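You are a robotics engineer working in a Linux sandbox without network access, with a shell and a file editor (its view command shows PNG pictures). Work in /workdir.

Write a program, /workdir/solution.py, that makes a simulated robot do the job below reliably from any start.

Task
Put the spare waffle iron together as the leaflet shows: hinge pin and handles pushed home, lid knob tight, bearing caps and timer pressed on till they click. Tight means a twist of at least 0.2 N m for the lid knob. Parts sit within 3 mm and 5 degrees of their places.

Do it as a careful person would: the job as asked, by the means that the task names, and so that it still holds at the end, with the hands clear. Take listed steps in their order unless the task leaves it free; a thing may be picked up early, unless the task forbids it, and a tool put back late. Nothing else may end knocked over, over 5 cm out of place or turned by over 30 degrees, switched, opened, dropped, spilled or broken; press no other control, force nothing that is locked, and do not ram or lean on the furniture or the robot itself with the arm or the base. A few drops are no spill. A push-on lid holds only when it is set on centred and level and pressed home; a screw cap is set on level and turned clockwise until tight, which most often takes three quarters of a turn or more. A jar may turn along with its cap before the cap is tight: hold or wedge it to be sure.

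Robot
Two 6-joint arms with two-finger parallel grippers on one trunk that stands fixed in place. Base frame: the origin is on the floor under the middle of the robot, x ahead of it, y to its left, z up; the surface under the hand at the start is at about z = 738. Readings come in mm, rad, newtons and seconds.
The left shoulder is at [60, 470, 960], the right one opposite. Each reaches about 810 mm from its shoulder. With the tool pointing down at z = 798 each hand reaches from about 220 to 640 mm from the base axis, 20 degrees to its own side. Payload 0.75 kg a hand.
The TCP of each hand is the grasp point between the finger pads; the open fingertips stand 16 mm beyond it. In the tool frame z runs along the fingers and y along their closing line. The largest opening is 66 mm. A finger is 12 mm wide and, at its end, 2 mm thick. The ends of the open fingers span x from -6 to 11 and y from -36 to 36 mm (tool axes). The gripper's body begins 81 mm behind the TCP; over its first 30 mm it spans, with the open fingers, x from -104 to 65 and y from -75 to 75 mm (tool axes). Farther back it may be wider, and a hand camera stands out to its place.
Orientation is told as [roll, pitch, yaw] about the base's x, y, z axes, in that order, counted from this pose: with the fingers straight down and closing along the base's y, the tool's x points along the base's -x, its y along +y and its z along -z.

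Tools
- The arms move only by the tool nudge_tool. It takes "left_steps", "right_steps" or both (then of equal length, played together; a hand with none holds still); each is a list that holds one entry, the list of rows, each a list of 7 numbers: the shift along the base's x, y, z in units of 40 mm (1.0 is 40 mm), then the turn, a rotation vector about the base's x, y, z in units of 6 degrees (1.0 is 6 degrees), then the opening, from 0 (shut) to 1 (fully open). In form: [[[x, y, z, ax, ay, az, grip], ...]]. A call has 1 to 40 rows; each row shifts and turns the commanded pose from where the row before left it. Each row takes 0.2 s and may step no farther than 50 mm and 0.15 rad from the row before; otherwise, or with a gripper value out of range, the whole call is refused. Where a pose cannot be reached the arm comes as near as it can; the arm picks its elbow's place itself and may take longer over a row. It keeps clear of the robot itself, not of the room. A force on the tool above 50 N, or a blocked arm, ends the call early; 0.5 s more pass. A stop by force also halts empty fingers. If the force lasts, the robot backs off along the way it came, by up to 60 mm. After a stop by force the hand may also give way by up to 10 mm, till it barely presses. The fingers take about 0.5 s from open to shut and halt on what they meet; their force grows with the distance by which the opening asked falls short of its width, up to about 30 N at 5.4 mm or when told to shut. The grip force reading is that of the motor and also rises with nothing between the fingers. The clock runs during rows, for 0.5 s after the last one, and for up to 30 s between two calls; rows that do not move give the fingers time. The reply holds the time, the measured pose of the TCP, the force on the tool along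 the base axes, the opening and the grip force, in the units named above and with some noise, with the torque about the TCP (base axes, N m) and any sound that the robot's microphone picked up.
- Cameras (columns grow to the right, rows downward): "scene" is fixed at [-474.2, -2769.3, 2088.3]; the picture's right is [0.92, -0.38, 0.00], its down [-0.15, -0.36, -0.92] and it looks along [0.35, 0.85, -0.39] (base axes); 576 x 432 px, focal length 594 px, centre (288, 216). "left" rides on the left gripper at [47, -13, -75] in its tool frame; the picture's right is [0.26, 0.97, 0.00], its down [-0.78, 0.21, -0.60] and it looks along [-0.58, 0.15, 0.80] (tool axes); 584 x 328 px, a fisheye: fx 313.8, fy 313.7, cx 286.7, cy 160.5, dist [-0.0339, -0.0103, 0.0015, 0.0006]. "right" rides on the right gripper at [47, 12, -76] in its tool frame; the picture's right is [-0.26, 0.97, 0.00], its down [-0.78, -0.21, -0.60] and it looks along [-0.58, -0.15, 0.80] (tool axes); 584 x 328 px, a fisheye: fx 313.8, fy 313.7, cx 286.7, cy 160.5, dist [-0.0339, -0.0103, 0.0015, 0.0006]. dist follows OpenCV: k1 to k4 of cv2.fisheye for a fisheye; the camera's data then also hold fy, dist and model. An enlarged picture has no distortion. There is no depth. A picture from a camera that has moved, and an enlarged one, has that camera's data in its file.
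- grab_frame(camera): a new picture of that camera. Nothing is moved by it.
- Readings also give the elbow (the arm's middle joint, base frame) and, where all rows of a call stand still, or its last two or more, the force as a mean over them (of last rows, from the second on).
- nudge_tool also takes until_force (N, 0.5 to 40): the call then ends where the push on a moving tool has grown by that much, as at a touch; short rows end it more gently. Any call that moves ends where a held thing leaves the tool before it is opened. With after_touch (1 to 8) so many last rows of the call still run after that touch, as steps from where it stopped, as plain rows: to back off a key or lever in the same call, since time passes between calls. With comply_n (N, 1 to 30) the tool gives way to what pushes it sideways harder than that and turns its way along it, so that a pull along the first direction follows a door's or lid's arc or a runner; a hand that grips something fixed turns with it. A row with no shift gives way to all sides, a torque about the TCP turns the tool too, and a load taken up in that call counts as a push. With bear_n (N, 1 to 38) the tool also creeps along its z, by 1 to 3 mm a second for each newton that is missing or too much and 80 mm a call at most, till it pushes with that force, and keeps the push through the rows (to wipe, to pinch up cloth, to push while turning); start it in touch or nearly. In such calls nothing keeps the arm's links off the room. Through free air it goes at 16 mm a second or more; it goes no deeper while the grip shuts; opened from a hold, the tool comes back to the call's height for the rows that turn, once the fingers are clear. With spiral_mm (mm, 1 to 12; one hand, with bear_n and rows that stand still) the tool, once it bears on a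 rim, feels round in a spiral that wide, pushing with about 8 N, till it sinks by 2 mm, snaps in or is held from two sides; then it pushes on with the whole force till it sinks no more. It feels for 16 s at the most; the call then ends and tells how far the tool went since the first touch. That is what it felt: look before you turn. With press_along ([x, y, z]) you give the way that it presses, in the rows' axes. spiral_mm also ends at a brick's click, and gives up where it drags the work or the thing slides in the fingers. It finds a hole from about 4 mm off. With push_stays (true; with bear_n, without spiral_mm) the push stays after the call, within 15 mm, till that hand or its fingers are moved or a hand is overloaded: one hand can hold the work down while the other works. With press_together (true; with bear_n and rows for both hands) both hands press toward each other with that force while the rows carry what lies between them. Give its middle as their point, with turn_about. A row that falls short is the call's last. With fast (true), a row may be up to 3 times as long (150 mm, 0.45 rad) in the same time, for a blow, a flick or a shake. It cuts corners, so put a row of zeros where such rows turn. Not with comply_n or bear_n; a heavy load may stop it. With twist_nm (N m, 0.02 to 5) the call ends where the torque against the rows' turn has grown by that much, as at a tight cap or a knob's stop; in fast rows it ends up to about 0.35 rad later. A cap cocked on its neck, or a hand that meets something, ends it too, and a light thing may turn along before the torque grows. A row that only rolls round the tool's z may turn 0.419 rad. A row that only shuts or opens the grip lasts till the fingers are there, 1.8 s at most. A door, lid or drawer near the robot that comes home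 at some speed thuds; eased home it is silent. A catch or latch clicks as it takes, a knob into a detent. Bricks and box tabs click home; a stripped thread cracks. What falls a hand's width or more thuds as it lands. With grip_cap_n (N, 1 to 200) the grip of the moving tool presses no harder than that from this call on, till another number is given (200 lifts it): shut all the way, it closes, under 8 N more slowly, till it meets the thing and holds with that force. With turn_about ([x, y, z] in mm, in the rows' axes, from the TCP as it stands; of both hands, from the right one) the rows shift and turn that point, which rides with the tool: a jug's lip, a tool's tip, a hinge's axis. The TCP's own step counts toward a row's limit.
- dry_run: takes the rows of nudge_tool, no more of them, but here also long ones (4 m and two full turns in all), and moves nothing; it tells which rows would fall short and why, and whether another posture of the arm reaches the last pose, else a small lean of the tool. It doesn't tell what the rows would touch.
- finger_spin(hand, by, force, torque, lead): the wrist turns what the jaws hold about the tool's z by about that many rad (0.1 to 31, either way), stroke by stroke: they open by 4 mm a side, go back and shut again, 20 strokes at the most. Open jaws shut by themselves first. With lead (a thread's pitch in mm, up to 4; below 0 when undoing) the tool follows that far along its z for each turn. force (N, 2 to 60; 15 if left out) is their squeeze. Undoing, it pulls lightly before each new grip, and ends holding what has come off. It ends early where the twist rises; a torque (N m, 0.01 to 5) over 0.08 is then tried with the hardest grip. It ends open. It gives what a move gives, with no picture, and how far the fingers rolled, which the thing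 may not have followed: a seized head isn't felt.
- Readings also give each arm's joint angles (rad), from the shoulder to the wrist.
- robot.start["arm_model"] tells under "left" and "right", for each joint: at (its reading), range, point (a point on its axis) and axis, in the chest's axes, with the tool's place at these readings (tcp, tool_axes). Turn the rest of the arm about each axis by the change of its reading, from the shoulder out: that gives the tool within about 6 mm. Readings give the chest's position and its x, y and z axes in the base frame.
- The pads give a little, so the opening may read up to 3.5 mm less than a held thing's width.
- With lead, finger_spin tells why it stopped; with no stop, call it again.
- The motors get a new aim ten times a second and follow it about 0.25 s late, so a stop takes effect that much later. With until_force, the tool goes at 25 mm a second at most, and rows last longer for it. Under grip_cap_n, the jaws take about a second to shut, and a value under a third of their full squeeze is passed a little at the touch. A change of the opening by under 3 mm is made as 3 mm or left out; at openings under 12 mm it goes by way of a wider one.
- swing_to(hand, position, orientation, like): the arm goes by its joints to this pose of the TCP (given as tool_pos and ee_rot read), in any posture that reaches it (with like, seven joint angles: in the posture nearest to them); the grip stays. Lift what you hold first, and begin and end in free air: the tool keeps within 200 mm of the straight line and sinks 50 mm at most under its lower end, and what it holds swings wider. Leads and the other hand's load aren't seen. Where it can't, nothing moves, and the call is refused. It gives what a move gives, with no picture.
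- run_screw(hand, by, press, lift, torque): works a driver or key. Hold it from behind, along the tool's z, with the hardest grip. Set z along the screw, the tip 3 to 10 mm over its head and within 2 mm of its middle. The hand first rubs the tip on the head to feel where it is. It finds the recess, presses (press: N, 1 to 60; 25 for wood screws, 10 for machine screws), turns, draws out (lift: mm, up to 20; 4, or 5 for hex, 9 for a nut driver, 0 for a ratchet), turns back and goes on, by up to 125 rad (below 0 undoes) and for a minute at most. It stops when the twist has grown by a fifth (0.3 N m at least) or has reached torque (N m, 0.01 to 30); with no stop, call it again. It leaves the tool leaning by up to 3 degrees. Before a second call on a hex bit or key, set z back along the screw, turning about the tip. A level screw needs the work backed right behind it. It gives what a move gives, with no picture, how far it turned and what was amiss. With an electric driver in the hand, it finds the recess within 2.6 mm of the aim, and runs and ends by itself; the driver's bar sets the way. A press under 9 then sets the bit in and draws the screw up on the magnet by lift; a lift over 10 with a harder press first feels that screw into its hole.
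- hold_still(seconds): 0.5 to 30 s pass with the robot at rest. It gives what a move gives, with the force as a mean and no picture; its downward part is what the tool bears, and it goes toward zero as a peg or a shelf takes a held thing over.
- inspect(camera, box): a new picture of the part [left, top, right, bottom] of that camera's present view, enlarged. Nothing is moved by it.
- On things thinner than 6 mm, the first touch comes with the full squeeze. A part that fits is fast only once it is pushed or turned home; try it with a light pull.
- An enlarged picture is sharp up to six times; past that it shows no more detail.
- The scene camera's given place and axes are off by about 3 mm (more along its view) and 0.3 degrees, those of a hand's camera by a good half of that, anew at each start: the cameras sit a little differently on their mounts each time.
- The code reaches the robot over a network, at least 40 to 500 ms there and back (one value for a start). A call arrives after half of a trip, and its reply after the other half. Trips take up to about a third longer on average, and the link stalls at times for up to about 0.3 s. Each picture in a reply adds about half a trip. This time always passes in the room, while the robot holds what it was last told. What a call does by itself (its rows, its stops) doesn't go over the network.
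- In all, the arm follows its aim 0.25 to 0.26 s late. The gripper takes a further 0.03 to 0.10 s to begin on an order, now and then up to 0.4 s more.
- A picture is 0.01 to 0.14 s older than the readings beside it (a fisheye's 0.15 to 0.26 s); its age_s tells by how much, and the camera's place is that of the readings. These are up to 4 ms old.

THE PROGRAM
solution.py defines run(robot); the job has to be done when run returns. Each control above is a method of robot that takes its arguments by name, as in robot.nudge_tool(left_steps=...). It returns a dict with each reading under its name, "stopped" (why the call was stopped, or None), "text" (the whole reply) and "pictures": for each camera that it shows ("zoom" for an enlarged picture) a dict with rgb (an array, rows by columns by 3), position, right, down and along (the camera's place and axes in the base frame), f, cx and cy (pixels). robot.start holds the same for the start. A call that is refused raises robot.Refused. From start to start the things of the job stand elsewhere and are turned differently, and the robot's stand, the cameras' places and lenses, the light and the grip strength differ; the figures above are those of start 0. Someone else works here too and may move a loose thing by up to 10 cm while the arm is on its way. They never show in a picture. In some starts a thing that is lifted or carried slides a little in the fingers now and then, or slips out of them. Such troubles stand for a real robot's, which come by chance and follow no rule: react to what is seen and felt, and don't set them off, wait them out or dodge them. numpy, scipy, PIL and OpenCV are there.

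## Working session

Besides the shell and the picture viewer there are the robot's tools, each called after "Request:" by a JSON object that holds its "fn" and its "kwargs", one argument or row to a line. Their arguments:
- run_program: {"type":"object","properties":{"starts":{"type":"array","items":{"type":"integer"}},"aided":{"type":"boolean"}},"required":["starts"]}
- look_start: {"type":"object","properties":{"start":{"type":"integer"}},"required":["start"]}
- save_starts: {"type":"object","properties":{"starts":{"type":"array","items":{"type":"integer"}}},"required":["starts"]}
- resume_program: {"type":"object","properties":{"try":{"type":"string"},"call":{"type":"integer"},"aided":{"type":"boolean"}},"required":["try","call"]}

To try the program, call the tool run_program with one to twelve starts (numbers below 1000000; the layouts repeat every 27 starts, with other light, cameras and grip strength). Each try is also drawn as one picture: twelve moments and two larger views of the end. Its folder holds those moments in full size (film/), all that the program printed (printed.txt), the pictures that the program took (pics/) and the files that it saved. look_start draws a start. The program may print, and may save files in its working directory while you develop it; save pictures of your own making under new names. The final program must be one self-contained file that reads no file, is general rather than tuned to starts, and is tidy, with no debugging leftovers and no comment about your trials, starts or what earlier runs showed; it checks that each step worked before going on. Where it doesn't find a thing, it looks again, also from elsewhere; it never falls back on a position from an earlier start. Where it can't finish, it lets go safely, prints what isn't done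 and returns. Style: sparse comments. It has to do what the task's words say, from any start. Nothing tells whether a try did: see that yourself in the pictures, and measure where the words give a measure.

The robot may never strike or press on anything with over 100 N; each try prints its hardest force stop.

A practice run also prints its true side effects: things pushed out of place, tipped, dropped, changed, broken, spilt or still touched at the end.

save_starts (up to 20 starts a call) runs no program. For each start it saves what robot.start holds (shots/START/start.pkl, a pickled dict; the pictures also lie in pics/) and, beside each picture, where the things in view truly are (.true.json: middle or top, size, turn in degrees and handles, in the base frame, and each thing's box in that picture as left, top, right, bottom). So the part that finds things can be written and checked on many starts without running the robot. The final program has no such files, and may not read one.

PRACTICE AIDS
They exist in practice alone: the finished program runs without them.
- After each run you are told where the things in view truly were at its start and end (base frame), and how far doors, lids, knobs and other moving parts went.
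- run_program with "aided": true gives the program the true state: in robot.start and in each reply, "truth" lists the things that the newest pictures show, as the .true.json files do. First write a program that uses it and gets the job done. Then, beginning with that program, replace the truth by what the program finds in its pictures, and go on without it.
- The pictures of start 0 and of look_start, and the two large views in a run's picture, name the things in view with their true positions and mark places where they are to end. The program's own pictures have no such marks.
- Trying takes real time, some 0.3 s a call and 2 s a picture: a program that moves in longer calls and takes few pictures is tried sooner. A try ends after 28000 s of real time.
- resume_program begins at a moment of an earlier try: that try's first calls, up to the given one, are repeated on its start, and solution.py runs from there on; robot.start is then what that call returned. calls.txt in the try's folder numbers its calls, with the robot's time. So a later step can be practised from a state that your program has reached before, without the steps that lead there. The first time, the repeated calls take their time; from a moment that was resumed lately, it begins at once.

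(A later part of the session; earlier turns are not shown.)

```bash
cd /workdir && grep JUDGE runs/051_start41/out.txt | cut -c1-160; sed -n 1400,1670p runs/051_start41/out.txt | grep -v "    v1" | cut -c1-170 | awk 'NR<=40 || NR%6==0' | head -90
```

```text
JUDGE drip pan       [-0.99 -0.16 -0.  ] yaw -1.0 height 32.0 tilt 0
JUDGE bearing block  [ 0.92 -0.4   0.  ] yaw 0.0 height 40.0 tilt 0
JUDGE bearing block  [0.9 1.7 0. ] yaw 0.0 height 40.0 tilt 0
JUDGE housing        [-1.39 -0.81  0.  ] yaw 0.0 height 49.0 tilt 0
JUDGE bearing cap    [ 0.09 -1.54  1.  ] yaw 0.0 height 36.0 tilt 0
JUDGE bearing cap    [0.9 1.7 1. ] yaw -1.0 height 36.0 tilt 0
JUDGE handle         [-1.04 -1.61 -0.  ] yaw 0.0 height 20.0 tilt 0
JUDGE eared grid     [-2.13  0.67  0.  ] yaw 0.0 height 25.0 tilt 0
JUDGE bossed grid    [-1.98 -0.31  0.  ] yaw -0.0 height 58.0 tilt 0
JUDGE lid            [-2.51 -1.64  0.  ] yaw -1.0 height 46.0 tilt 0
JUDGE hinge pin      [-1.49  0.47 -1.  ] yaw 0.0 height 22.0 tilt 1
JUDGE lid knob       [-1.98 -0.31  0.  ] yaw -0.0 height 21.0 tilt 0
JUDGE timer          [-1.86 -1.27 -1.  ] yaw -1.0 height 20.0 tilt 0
JUDGE handle         [-1.71 -3.73 -0.  ] yaw -1.0 height 20.0 tilt 0
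      adv c1181 r F0.0 left 4.8 off (-0.3 -0.8 4.8 | 0.1 0.0 0.0) w35.1 f[1. 0. 5.] dq[ 0.2  0.9  0.  -0.1  0.1  0.4]
      adv c1182 r F0.0 left 3.9 off (-0.3 0.2 3.9 | 0.2 -0.2 -0.0) w35.1 f[-0.  2.  5.] dq[ 0.1  1.1  0.2 -0.3  0.   0.2]
      adv c1183 r F2.0 left 3.0 off (-0.4 0.2 3.0 | 0.2 -0.1 0.1) w35.1 f[-2. -2.  6.] dq[ 0.   1.2 -0.  -0.3  0.2  0.3]
      adv c1184 r F2.0 left 2.6 off (-0.4 0.2 2.6 | 0.1 -0.1 0.1) w35.1 f[-5. -5.  5.] dq[-0.1  1.1 -0.1 -0.3 -0.   0.3]
      adv c1188 r F0.0 left 6.6 off (-0.8 -0.1 6.6 | 0.1 -0.2 -0.1) w35.1 f[1. 1. 4.] dq[-0.   0.9 -0.1  0.   0.3 -0.3]
      adv c1189 r F0.0 left 3.6 off (0.6 -0.6 3.6 | 0.2 -0.2 -0.1) w35.1 f[-2. -3.  2.] dq[ 0.   0.9 -0.1 -0.   0.4  0. ]
      adv c1190 r F0.0 left 3.3 off (0.7 -0.6 3.3 | 0.2 -0.1 -0.1) w35.1 f[1. 1. 7.] dq[ 0.3  1.1  0.3 -0.1 -0.2  0.4]
      adv c1191 r F2.0 left 3.0 off (0.6 -0.6 3.0 | 0.2 -0.2 -0.1) w35.1 f[1. 0. 8.] dq[ 0.3  1.2  0.3 -0.3  0.1  0.4]
      adv c1196 r F0.0 left 6.8 off (0.0 -0.1 6.8 | 0.1 -0.1 -0.1) w35.1 f[1. 1. 4.] dq[ 0.1  0.9  0.2 -0.   0.  -0.1]
      adv c1197 r F0.0 left 5.4 off (0.0 -0.2 5.4 | 0.1 -0.1 -0.1) w35.1 f[1. 1. 4.] dq[ 0.1  0.9  0.3 -0.  -0.1 -0.1]
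      adv c1198 r F0.0 left 4.1 off (-0.2 -0.2 4.1 | 0.1 -0.1 0.0) w35.1 f[0. 2. 5.] dq[ 0.1  0.9  0.3 -0.1 -0.1 -0.1]
      adv c1199 r F0.0 left 3.5 off (-0.2 -0.3 3.5 | 0.2 -0.0 -0.0) w35.1 f[1. 1. 7.] dq[ 0.2  1.   0.3 -0.2 -0.2  0. ]
      adv c1200 r F2.0 left 3.2 off (-0.2 -0.3 3.2 | 0.2 -0.0 -0.0) w35.1 f[1. 2. 6.] dq[ 0.2  1.2  0.4 -0.4 -0.   0.3]
      adv c1205 r F0.0 left 6.7 off (-0.3 -0.5 6.7 | -0.1 0.0 -0.2) w35.1 f[2. 1. 4.] dq[-0.   0.8  0.2  0.1 -0.  -0.3]
      adv c1206 r F0.0 left 5.1 off (0.2 0.0 5.1 | 0.2 -0.1 -0.1) w35.1 f[-0.  1.  5.] dq[ 0.   0.9  0.3 -0.   0.  -0. ]
      adv c1207 r F0.0 left 3.3 off (0.6 0.6 3.3 | 0.3 -0.2 -0.1) w35.1 f[-2. -2.  4.] dq[ 0.1  0.9  0.3 -0.2  0.2 -0.1]
      adv c1208 r F0.0 left 3.2 off (0.5 0.6 3.2 | 0.3 -0.2 -0.1) w35.1 f[2. 1. 6.] dq[ 0.1  0.9  0.5 -0.3 -0.2 -0.1]
      adv c1209 r F2.0 left 3.1 off (0.4 0.7 3.1 | 0.2 -0.3 0.1) w35.1 f[2. 3. 8.] dq[ 0.   1.   0.6 -0.2  0.  -0.1]
      adv c1215 r F0.0 left 7.2 off (0.3 -0.4 7.2 | -0.0 0.0 -0.1) w35.1 f[ 1. -0.  5.] dq[ 0.2  0.8  0.4 -0.2 -0.2  0. ]
      adv c1216 r F0.0 left 5.1 off (0.5 -0.2 5.1 | -0.2 0.1 -0.1) w35.1 f[0. 0. 4.] dq[ 0.1  0.7  0.5 -0.1 -0.3 -0.2]
      adv c1217 r F0.0 left 3.6 off (1.2 -0.7 3.6 | -0.1 -0.2 0.1) w35.1 f[-0. -1.  6.] dq[ 0.2  0.8  0.4  0.2 -0.1  0. ]
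      adv c1218 r F0.0 left 3.0 off (1.2 -0.5 3.0 | 0.2 -0.1 -0.1) w35.1 f[-0. -2.  5.] dq[ 0.4  0.9  0.5 -0.  -0.2  0.5]
      adv c1219 r F2.0 left 2.9 off (1.2 -0.5 2.9 | 0.2 -0.1 -0.1) w35.1 f[2. 2. 9.] dq[ 0.5  1.   0.6 -0.1 -0.1  0.5]
      adv c1224 r F0.0 left 5.8 off (0.5 -1.5 5.8 | -0.0 0.0 -0.2) w35.1 f[3. 2. 4.] dq[ 0.3  0.8  0.1 -0.   0.1  0.3]
      adv c1225 r F0.0 left 5.5 off (1.0 -1.1 5.5 | 0.1 -0.1 -0.3) w35.1 f[ 3.  2. 10.] dq[ 0.4  1.1  0.3 -0.  -0.2  0.3]
      adv c1226 r F2.0 left 5.5 off (1.0 -1.0 5.5 | 0.1 -0.1 -0.3) w35.1 f[ 0. -1.  8.] dq[ 0.5  1.2  0.4 -0.1 -0.1  0.3]
      adv c1231 r F0.0 left 6.0 off (0.4 -0.7 6.0 | 0.2 -0.1 0.0) w35.1 f[1. 2. 4.] dq[ 0.2  1.  -0.  -0.2  0.   0.4]
      adv c1232 r F0.0 left 5.5 off (0.7 -0.7 5.5 | 0.2 -0.2 -0.0) w35.1 f[-0. -1.  5.] dq[ 0.3  1.1  0.2 -0.2  0.   0.4]
      adv c1233 r F2.0 left 5.5 off (0.6 -0.7 5.5 | 0.2 -0.2 -0.0) w35.1 f[-4. -5.  4.] dq[ 0.3  1.3 -0.  -0.2  0.2  0.4]
      adv c1238 r F0.0 left 7.1 off (0.6 -0.2 7.1 | -0.0 -0.1 -0.1) w35.1 f[1. 0. 4.] dq[ 0.1  0.7  0.3  0.1 -0.  -0.2]
      adv c1239 r F0.0 left 4.5 off (-0.5 0.4 4.5 | -0.1 -0.2 0.0) w35.1 f[1. 0. 5.] dq[-0.1  0.8  0.2  0.2  0.1 -0.3]
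      adv c1240 r F0.0 left 3.8 off (0.2 0.0 3.8 | 0.2 -0.0 0.0) w35.1 f[-1.  0.  5.] dq[-0.   0.9  0.4 -0.1 -0.2  0.1]
      adv c1241 r F2.0 left 3.0 off (-0.0 -0.1 3.0 | -0.0 -0.1 0.0) w35.1 f[-1. -1.  6.] dq[ 0.   1.   0.5 -0.2 -0.1  0.1]
      adv c1242 r F2.0 left 2.9 off (-0.0 -0.1 2.9 | -0.0 -0.1 0.0) w35.1 f[-1.  0.  8.] dq[-0.1  1.1  0.5  0.1 -0.2 -0.1]
      adv c1249 r F0.0 left 5.9 off (-0.6 -0.5 5.9 | -0.1 0.1 -0.0) w35.1 f[-5. -4.  1.] dq[ 0.   0.8  0.2  0.1 -0.  -0.2]
      adv c1250 r F0.0 left 5.9 off (-0.6 -0.5 5.9 | -0.1 0.1 -0.0) w35.1 f[-3. -4.  5.] dq[-0.   1.   0.4  0.1 -0.6 -0.2]
      adv c1251 r F2.0 left 5.8 off (0.0 -0.7 5.8 | 0.0 -0.0 -0.2) w35.1 f[ 1.  1. 10.] dq[ 0.   1.2  0.3  0.  -0.2 -0.1]
      adv c1255 r F0.0 left 7.6 off (-0.4 -1.1 7.6 | -0.2 0.1 -0.1) w35.1 f[1. 1. 4.] dq[ 0.1  0.9  0.3  0.  -0.3  0.1]
      adv c1256 r F0.0 left 6.1 off (-0.5 -0.7 6.1 | -0.0 -0.1 -0.0) w35.1 f[2. 1. 4.] dq[ 0.1  1.1  0.1  0.1 -0.1 -0. ]
      adv c1257 r F0.0 left 4.7 off (0.6 -1.6 4.7 | -0.1 0.2 -0.1) w35.1 f[-5. -6.  2.] dq[ 0.4  0.9  0.  -0.  -0.4  0. ]
      adv c1259 r F2.0 left 3.5 off (0.9 -1.0 3.5 | 0.0 0.0 -0.4) w35.1 f[-3. -7.  3.] dq[ 0.5  1.1  0.2 -0.2 -0.1  0.2]
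      adv c1273 r F0.0 left 7.5 off (0.4 -0.5 7.5 | 0.0 -0.1 -0.0) w35.1 f[ 1.  2. -1.] dq[ 0.2  0.1  0.2 -0.1  0.   0.2]
      adv c1285 r F0.0 left 6.4 off (0.5 -0.0 6.4 | 0.0 0.0 -0.2) w35.1 f[0. 1. 8.] dq[ 0.2  0.8  0.6 -0.3 -0.4 -0.2]
      adv c1300 r F2.0 left 3.1 off (0.1 -0.3 3.1 | -0.1 -0.1 -0.1) w35.1 f[-3. -3.  5.] dq[-0.2  1.   0.5  0.1 -0.2 -0.3]
      adv c1312 r F2.0 left 3.5 off (-0.4 0.6 3.5 | 0.0 -0.1 0.1) w35.1 f[0. 1. 8.] dq[-0.3  1.1  0.4 -0.1 -0.1 -0.3]
      adv c1326 r F0.0 left 7.8 off (0.6 -0.2 7.8 | -0.3 -0.1 -0.1) w35.1 f[ 0. -0.  3.] dq[-0.2  0.7  0.5 -0.1 -0.3 -0.3]
      adv c1336 r F0.0 left 4.7 off (0.5 0.8 4.7 | 0.2 -0.3 -0.0) w35.1 f[-2. -2.  2.] dq[-0.   0.9  0.2  0.1  0.3 -0.3]
      adv c1348 r F1.5 left 3.7 off (0.6 -0.7 3.7 | -0.2 0.0 -0.2) w35.1 f[2. 0. 6.] dq[ 0.2  1.   0.6  0.1 -0.5 -0. ]
      adv c1358 r F2.0 left 3.0 off (-1.1 0.5 3.0 | -0.1 0.0 0.0) w35.1 f[1. 2. 9.] dq[-0.4  1.1  0.3  0.  -0.2 -0.4]
      adv c1372 r F0.0 left 6.9 off (-0.1 -0.6 6.9 | 0.0 -0.1 -0.1) w35.1 f[1. 0. 5.] dq[-0.   1.   0.1 -0.2  0.1 -0.2]
      adv c1384 r F0.0 left 5.9 off (-0.7 -0.5 5.9 | -0.2 0.4 -0.0) w35.1 f[-3. -4.  5.] dq[-0.1  0.8  0.4 -0.2 -0.6 -0.1]
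      adv c1390 r F0.0 left 2.5 off (0.1 -1.0 2.5 | 0.0 -0.3 -0.1) w35.1 f[-7. -7.  3.] dq[ 0.1  1.2 -0.3  0.1 -0.1 -0. ]
      adv c1398 r F2.0 left 3.1 off (0.4 -0.4 3.1 | -0.1 -0.2 -0.2) w35.1 f[-7. -6.  4.] dq[ 0.   1.1  0.1  0.2 -0.2 -0.4]
      adv c1406 r F4.7 left 2.0 off (0.2 -0.3 2.0 | 0.0 -0.2 -0.3) w35.1 f[ 1. -0. 11.] dq[ 0.1  1.4  0.4  0.1  0.2 -0.4]
      adv c1424 r F0.0 left 1.4 off (0.4 0.1 1.4 | -0.0 0.0 0.1) w29.8 f[ 2.  3. 10.] dq[ 0.1  1.   0.5 -0.3 -0.5  0.1]
      adv c1430 r F8.3 left 5.0 off (0.4 0.0 5.0 | 0.1 -0.1 0.0) w29.8 f[ 1.  2. 18.] dq[-0.1  1.9  0.8 -0.  -0.2 -0.2]
#### attempt done=13 handle c1438 t2604 cpu229
```

```bash
cd /workdir && cat src/l_fit.py
```

```text
# ---------------------------------------------------------------- bringing a part to its seat

class Seat:
    """Where a part belongs on its base; it goes in along way for depth mm, of which the hand leaves short."""

    def __init__(self, kind, base, local, depth, way=-EZ, mouth=(0, 0, 0), short=0.0, over=28):
        self.kind, self.base, self.local, self.depth, self.short = kind, base, local, depth, short
        self.local_way, self.mouth, self.over, self.part = way, vec(*mouth), over, None

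    def way(self):
        return self.base.pose()[:3, :3] @ self.local_way

    def across(self, angle):
        return rot(angle * self.way()) @ self.base.pose()[:3, :3] @ np.roll(self.local_way, 1)

    def pose(self, out=0.0):
        return shifted(self.base.pose() @ self.local, -out * self.way())

    def spot(self):
        return apply(self.pose(self.depth), self.mouth)

    def tool(self, out=0.0):
        """The pose of the tool that holds the part so far out."""
        return self.pose(out) @ inv(self.part.local)

    def out(self):
        return (self.pose() - self.part.pose())[:3, 3] @ self.way()

    def aside(self, point=(0, 0, 0)):
        off = apply(self.part.pose(), point) - apply(self.pose(), point)
        return off - (off @ self.way()) * self.way()

    def turned(self):
        D = inv(self.pose()) @ self.part.pose()
        yaw = wrap(yaw_of(D), 2 * np.pi / self.kind.turns) if self.kind.turns else 0
        return np.hypot(np.arccos(min(1.0, D[2, 2])), yaw) / DEG

    def holds(self, out, aside=4.0, turned=9.0):
        return self.out() < out and np.linalg.norm(self.aside(self.kind.centre)) < aside and self.turned() < turned


class Fitter(Workplace):
    def plan(self, seat, arms, grips):
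        places = [(0, T) for T in alike(seat.kind, seat.pose(seat.short))]
        return self.choose(arms, seat.part, grips, places, -(seat.depth - seat.short + 30) * seat.way())

    def relay(self, seat, arms, grips):
        """Lays a part down where a hand can take it straight to its seat."""
        part = seat.part
        yaw = yaw_of(inv(self.axes) @ seat.pose())
        rests = [flat(0, 0, 0, yaw + a * DEG) for a in ((0, -25, 25, -50, 50) if part.kind.turns else (0,))]
        giver = min(SIDE, key=lambda hand: outreach(hand, part.pose()))
        rate = lambda T: (abs(outreach(arms[0].hand, T) - 450) / 100 + max(0, outreach(giver, T) - 640) / 20
                          + np.linalg.norm((T - part.pose())[:2, 3]) / 400)
        places = sorted(((rate(T) - min(spare, 20) / 40, T) for spare, T in self.spots(part, rests, 25)),
                        key=lambda p: p[0])
        good = []
        for cost, T in places[:600:15]:
            if plan := self.as_if(part, T, lambda: self.plan(seat, arms, grips)):
                good += [(cost + plan[0], B) for B in alike(part.kind, T)[::1 if part.kind.turns else 4]]
        self.shift_to(part, self.arms, good)

    def fetch(self, seat, arms, grips=None):
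        self.stand_up(seat.part)
        grips = grips or every_grip(seat.kind)
        plan = self.plan(seat, arms, grips)
        if plan is None or plan[0] > 2.5:
            self.relay(seat, arms, grips)
            plan = self.plan(seat, arms, grips)
        if plan is None:
            raise Trouble(f"no way to bring the {seat.kind.name} to its seat")
        _, arm, grip, place = plan
        seat.local = inv(seat.base.pose()) @ shifted(place, seat.short * seat.way())
        self.take(arm, seat.part, grip)
        return arm

    def watch(self, eye, spot):
        """Brings a free hand to where its camera shows a spot."""
        arm = self.other(eye)
        if eye.watched is not None and np.linalg.norm(eye.watched - spot) < 30:
            return True
        around_spot = spot + 14 * np.vstack([np.eye(3), -np.eye(3)])
        screens = [(hand_shape(arm.width), inv(arm.pose()))] + [
            (p.shape, inv(p.pose())) for p in self.parts if p is not arm.held]
        for distances in ((230, 290), (360, 440), (540,)):
            rated = []
            for far in distances:
                for k, T in enumerate(self.viewpoints(eye, spot, far, (32, 22, 45))[:40:2]):
                    at = (T @ eye.eye.local)[:3, 3]
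                    hidden = np.any([s.hides(apply(B, around_spot + 12 * unit(at - spot)), apply(B, at))
                                     for s, B in screens], axis=0)
                    rated.append((hidden.mean() + 0.02 * k + far / 600, T))
            if self.go_to_any(eye, [T for _, T in sorted(rated, key=lambda r: r[0])]):
                eye.watched = spot
                return True
        return False

    def study(self, arm, seat, sway=0.5):
        """Measures the held part against the work, with both cameras."""
        part = arm.held
        self.doubt_hold(arm, sway * arm.hold.sway)
        seen = work_seen = False
        for view in self.pictures((arm, self.other(arm)), (seat.spot() + part.centre()) / 2, part.kind.field):
            seen |= bool(self.measure(view, part) if seen and part.kind in SMALL else self.measure_held(view, arm))
            work_seen |= self.measure_work(view)
        if not (seen and work_seen):
            raise Trouble(f"the {part.kind.name} is not seen against its seat")

    def look_over(self, arm, part):
        poses = self.viewpoints(arm, part.centre(), 190 + part.shape.size, (55, 40, 70))
        return self.go_to_any(arm, poses[self.belief.dice.randint(8):] + poses)

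    def review(self, seat):
        """Measures a part that has been let go against the rest of the work, if need be from other places."""
        part, seen = seat.part, False
        arms = sorted(self.arms, key=lambda a: gap(a.pose(), part.pose())[0])
        self.unsettle()
        for eyes in (arms, arms[:1], arms[1:]):
            if eyes is arms or self.look_over(eyes[0], part):
                for view in self.pictures(eyes, part.centre(), part.kind.field):
                    self.measure_work(view, part)
                    seen |= bool(self.measure(view, part) if seen else self.search(
                        view, [part], lambda k: part.loosen(spread(1, 1, 1, 0.8, 0.8, 0.8) * k * k)))
            if seen:
                return self.report(seat)
        raise self.lose(part)

    def find_work(self):
        for arm in self.arms[::-1] * 2:
            self.unsettle(2)
            if self.look_over(arm, self.frame) and self.measure_work(self.picture(arm), leeways=(3, 8, 20, 40)):
                return
            self.rest(arm)
        raise Trouble("the frame is not seen")

    def line_up(self, arm, seat):
        at = lambda out: seat.tool(seat.depth + out)
        self.make_way(arm, at(seat.over))
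        self.watch(self.other(arm), seat.spot())
        self.study(arm, seat, 1.0)
        if gap(arm.pose(), at(seat.over))[0] > 18:
            self.make_way(arm, at(seat.over))
        self.glide(arm, at(9), 5)
        self.settle(arm, lambda: at(7), 1.0, 3)
        self.study(arm, seat)
        self.glide(arm, at(4), 3)
        arm.touching = seat.base

    def enter(self, arm, seat):
        """Finds the mouth of the seat, if need be in hops around where it is seen."""
        for k in range(14):
            at = lambda out: shifted(seat.tool(seat.depth + out), 0.75 * np.sqrt(k) * seat.across(2.4 * k))
            if k:
                self.relax(arm)
                self.glide(arm, at(4), 2)
                if k % 4 == 1:
                    self.unsettle()
                    self.study(arm, seat, 1.5)
                self.settle(arm, lambda: at(3), 0.6, 2)
            if self.advance(arm, lambda: at(-6), seat.way(), 2.0, near=1.5, step=3.0) < 2.5:
                return True
        return False

    def wiggle(self, arm, seat):
        """Frees a part that has jammed on its way in."""
        T, pivot = seat.tool(seat.out() - 2), seat.spot() + seat.way() * (seat.depth - seat.out()) / 2
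        sides = [seat.across(a) * min(1, a / 2, 2 * np.pi - a / 2) for a in np.arange(1, 25) * np.pi / 6]
        self.play(arm, [pose(pivot, rot(2 * DEG * d)) @ shifted(T, 1.5 * d - pivot) for d in sides], 2 * seat.way())

    def slide_in(self, arm, seat, most_jams=3):
        """Pushes on gently, in stages, as the frame slides on the table under a few newtons."""
        jams, push = 0, 5.0 if seat.local_way[2] else 2.8
        while True:
            aim = seat.short if seat.out() < seat.short + 28 else seat.out() - 20
            self.advance(arm, lambda: seat.tool(aim), seat.way(), push, 0 if aim else 2.0, step=3.5)
            self.unsettle()
            self.study(arm, seat, 1.5)
            self.report(seat)
            if seat.out() < seat.short + (2.0 if seat.local_way[2] else 1.0):
                return True
            if seat.out() > aim + 3 * (aim > seat.short):
                jams += 1
                if jams > most_jams:
                    return False
                self.wiggle(arm, seat)

    def true_up(self, arm, seat, within, point=(0, 0, 0)):
        """Shifts a part that rests loosely on its seat to the middle of it."""
        arm.borne /= 3
        for _ in range(3):
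            self.relax(arm)
            self.study(arm, seat, 1.0)
            self.report(seat)
            off = seat.aside(point)
            if np.linalg.norm(off) < within:
                break
            goal = shifted(arm.pose(), -off)
            self.advance(arm, lambda: goal, -unit(off), 3.0, near=0.4, step=1.5)
            self.unsettle(0.5)

    def back_out(self, arm, seat):
        self.relax(arm)
        arm.borne = seat.kind.weight
        self.glide(arm, shifted(arm.pose(), (seat.out() - seat.depth - 15) * seat.way()), 3)
        arm.touching = None
        self.unsettle(3)

    def release(self, arm, seat):
        out = 0 if seat.local_way[2] else seat.out()
        aside = seat.aside() @ seat.base.pose()[:3, :3] * (arm.touching is None)
        local = shifted(seat.local, aside - out * seat.local_way)
        seat.part.fitted = True
        self.let_go(arm, seat.base, local, spread(*1.5 + 2 * np.abs(seat.local_way), 2, 2, 2))
        self.review(seat)

    def install(self, seat, arms, go_in, grips=None):
        """Fetches the part, brings it in by go_in(arm) and lets go of it."""
        if seat.part.fitted:
            return self.review(seat)
        arm = self.fetch(seat, arms, grips)
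        try:
            for _ in range(3):
                self.line_up(arm, seat)
                if go_in(arm):
                    return self.release(arm, seat)
                self.back_out(arm, seat)
            raise Trouble(f"the {seat.kind.name} does not go in")
        except Trouble:
            if arm.held and arm.touching and arm.has_hold():
                self.back_out(arm, seat)
            raise

    def sits(self, seat, *limits):
        """Whether a part is within some limits of its seat; a near miss is measured again from other places."""
        for arm in sorted(self.arms, key=lambda arm: outreach(arm.hand, seat.pose())):
            if not seat.holds(*limits) and seat.holds(*(limit + 3 for limit in limits)) and self.look_over(arm, seat.part):
                seat.part.loosen(spread(1, 1, 1, 0.8, 0.8, 0.8))
                self.review(seat)
        return seat.holds(*limits)

    def report(self, seat):
        pass

    def press(self, arms, seat, presses, force):
        """Presses a part down with the fingertips till it clicks."""
        arm, grip = self.handiest(arms, seat.part, presses)
        clicks = self.clicks
        self.reach_for(arm, seat.part, grip)
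        if self.clicks == clicks:
            self.advance(arm, lambda: seat.pose() @ grip.T, -EZ, force, force)
        self.relax(arm)
        self.draw_back(arm, grip.opening)
        seat.part.put(seat.base, seat.local, spread(0.6, 0.6, 1.0, 2, 2, 1))

    def holds_fast(self, seat):
        """Tries a part with a light pull."""
        arm, grip = self.handiest(self.arms, seat.part, every_grip(seat.kind))
        self.reach_for(arm, seat.part, grip)
        self.set_grip(arm, 0)
        goal, pops = shifted(arm.pose(), 5 * EZ), self.pops
        short = self.advance(arm, lambda: goal, EZ, 1.0, step=2.0)
        self.relax(arm)
        self.draw_back(arm, grip.opening)
        return short > 2.5 and self.pops == pops

    def poke(self, arm, seat, face):
        """Pushes a part to its stop with the tips of the shut fingers."""
        _, grip = self.handiest([arm], seat.part, pokes_at(face - 5 * seat.local_way, seat.local_way))
        self.reach_for(arm, seat.part, grip)
        self.advance(arm, lambda: seat.pose(-7) @ grip.T, seat.way(), 2.8, step=3.0)
        self.relax(arm)
        self.glide(arm, shifted(arm.pose(), -8 * seat.way()), 4)
        self.draw_back(arm, 0)
        seat.part.put(seat.base, seat.local, spread(*0.8 + 3 * np.abs(seat.local_way), 2, 2, 2))
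        self.review(seat)
```

```bash
cd /workdir && for d in runs/049_* runs/051_*; do echo -n "$d: "; grep "#### attempt" $d/out.txt | awk '{for(i=1;i<=NF;i++) if($i ~ /^c[0-9]+$/) c=substr($i,2); split($3,a,"="); if (NR>1) printf "%s:%d ", last, c-pc; last=a[2]; pc=c} END {print ""}'; done; for d in runs/049_* runs/051_*; do echo -n "$d: "; grep "REPORT.*timer" $d/out.txt | sed 's/.*seat (\([^|]*\)|.*/\1/' | awk '{printf "%s ", $3} END {print ""}'; done
```

```text
runs/049_start16: 0:236 0:38 1:36 2:35 3:49 4:65 5:55 6:62 7:81 8:120 9:36 10:70 11:95 12:58 13:83 14:3 14:2 14:61 
runs/049_start20: 0:296 0:39 1:39 2:32 3:70 4:59 5:61 6:105 7:81 8:54 9:45 10:62 11:92 12:46 13:65 14:3 14:2 14:35 
runs/049_start21: 0:262 0:40 1:42 2:32 3:47 4:60 5:49 6:61 7:85 8:81 9:39 10:66 11:89 12:66 13:64 14:3 14:2 14:60 
runs/049_start23: 0:355 0:38 1:42 2:34 3:46 4:54 5:53 6:101 7:81 8:63 9:42 10:69 11:90 12:212 13:65 14:19 14:2 14:21 
runs/049_start24: 0:258 0:34 1:52 2:37 3:49 4:61 5:60 6:80 7:80 8:58 9:48 10:61 11:100 12:118 13:64 14:3 14:3 
runs/049_start25: 0:220 0:53 1:43 2:46 3:45 4:63 5:110 6:72 7:112 8:77 9:51 10:87 11:97 12:57 13:66 14:19 14:2 14:51 
runs/049_start26: 0:252 0:38 1:41 2:34 3:49 4:61 5:55 6:62 7:155 8:77 9:40 10:87 11:103 12:77 13:835 14:3 14:2 14:19 
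runs/049_start28: 0:253 0:40 1:36 2:37 3:46 4:88 5:55 6:90 7:80 8:66 9:47 10:62 11:132 12:57 13:105 14:22 14:3 14:27 
runs/049_start29: 0:241 0:45 1:36 2:38 3:45 4:50 5:54 6:68 7:80 8:80 9:41 10:71 11:105 12:54 13:66 14:3 14:2 14:4 
runs/049_start33: 0:220 0:50 1:33 2:35 3:47 4:57 5:56 6:58 7:78 8:61 9:46 10:63 11:89 12:50 13:109 14:3 14:2 14:28 
runs/049_start34: 0:323 0:74 1:41 2:33 3:90 4:62 5:61 6:65 7:155 8:38 9:40 10:75 11:107 12:50 13:58 14:3 14:3 14:22 
runs/049_start8: 0:263 0:32 1:38 2:31 3:48 4:181 5:58 6:71 7:79 8:49 9:42 10:63 11:119 12:59 13:64 14:3 14:2 14:20 
runs/051_start27: 0:245 0:131 1:36 2:37 3:45 4:60 5:52 6:78 7:82 8:32 9:46 10:61 11:105 12:55 13:112 14:3 14:3 14:22 14:43 
runs/051_start30: 0:269 0:35 1:37 2:31 3:48 4:64 5:54 6:66 7:79 8:61 9:45 10:63 11:91 12:55 13:57 14:3 14:3 14:23 
runs/051_start31: 0:260 0:89 1:36 2:34 3:46 4:59 5:56 6:72 7:218 8:58 9:38 10:73 11:93 12:56 13:62 14:3 14:3 14:33 
runs/051_start32: 0:228 0:111 1:34 2:38 3:49 4:48 5:63 6:56 7:83 8:93 9:42 10:67 11:102 12:71 13:67 14:3 14:3 14:23 
runs/051_start35: 0:277 0:34 1:41 2:51 3:49 4:59 5:57 6:67 7:80 8:72 9:39 10:55 11:98 12:52 13:76 14:3 14:3 14:23 14:40 
runs/051_start36: 0:261 0:51 1:38 2:34 3:67 4:63 5:49 6:61 7:79 8:54 9:41 10:72 11:90 12:62 13:59 14:3 14:3 14:3 
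runs/051_start37: 0:249 0:37 1:54 2:43 3:47 4:53 5:56 6:94 7:117 8:34 9:46 10:58 11:116 12:61 13:78 14:3 14:3 14:18 
runs/051_start38: 0:289 0:67 1:40 2:32 3:71 4:51 5:60 6:63 7:81 8:53 9:47 10:58 11:96 12:58 13:64 14:3 14:3 14:21 
runs/051_start39: 0:256 0:41 1:40 2:33 3:50 4:67 5:60 6:63 7:81 8:57 9:47 10:61 11:96 12:56 13:64 14:3 14:3 14:21 
runs/051_start40: 0:294 0:59 1:39 2:37 3:45 4:58 5:80 6:84 7:124 8:53 9:58 10:66 11:86 12:55 13:64 14:3 14:3 14:21 14:83 14:41 
runs/051_start41: 0:261 0:40 1:37 2:35 3:67 4:57 5:66 6:127 7:81 8:61 9:42 10:85 11:87 12:288 13:72 14:3 14:3 14:16 
runs/051_start42: 0:271 0:42 1:49 2:33 3:47 4:62 5:55 6:68 7:77 8:50 9:42 10:92 11:90 12:63 13:85 14:3 14:3 14:3 
runs/049_start16: 4.7 4.8 
runs/049_start20: 3.9 3.8 
runs/049_start21: 4.9 5.0 
runs/049_start23: 5.4 5.3 
runs/049_start24: 5.2 5.1 
runs/049_start25: 4.4 4.5 
runs/049_start26: 4.8 4.9 
runs/049_start28: 5.2 5.7 
runs/049_start29: 2.8 2.7 
runs/049_start33: 3.8 3.8 
runs/049_start34: 3.7 3.8 
runs/049_start8: 4.6 4.7 
runs/051_start27: 4.1 4.2 
runs/051_start30: 3.9 4.1 
runs/051_start31: 4.4 4.3 
runs/051_start32: 4.8 4.8 
runs/051_start35: 3.2 3.4 
runs/051_start36: 5.0 4.9 
runs/051_start37: 4.8 5.0 
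runs/051_start38: 4.8 5.0 
runs/051_start39: 5.6 3.8 4.2 
runs/051_start40: 3.9 3.9 
runs/051_start41: 5.9 6.2 4.6 4.7 
runs/051_start42: 5.8 4.7 4.8 
```

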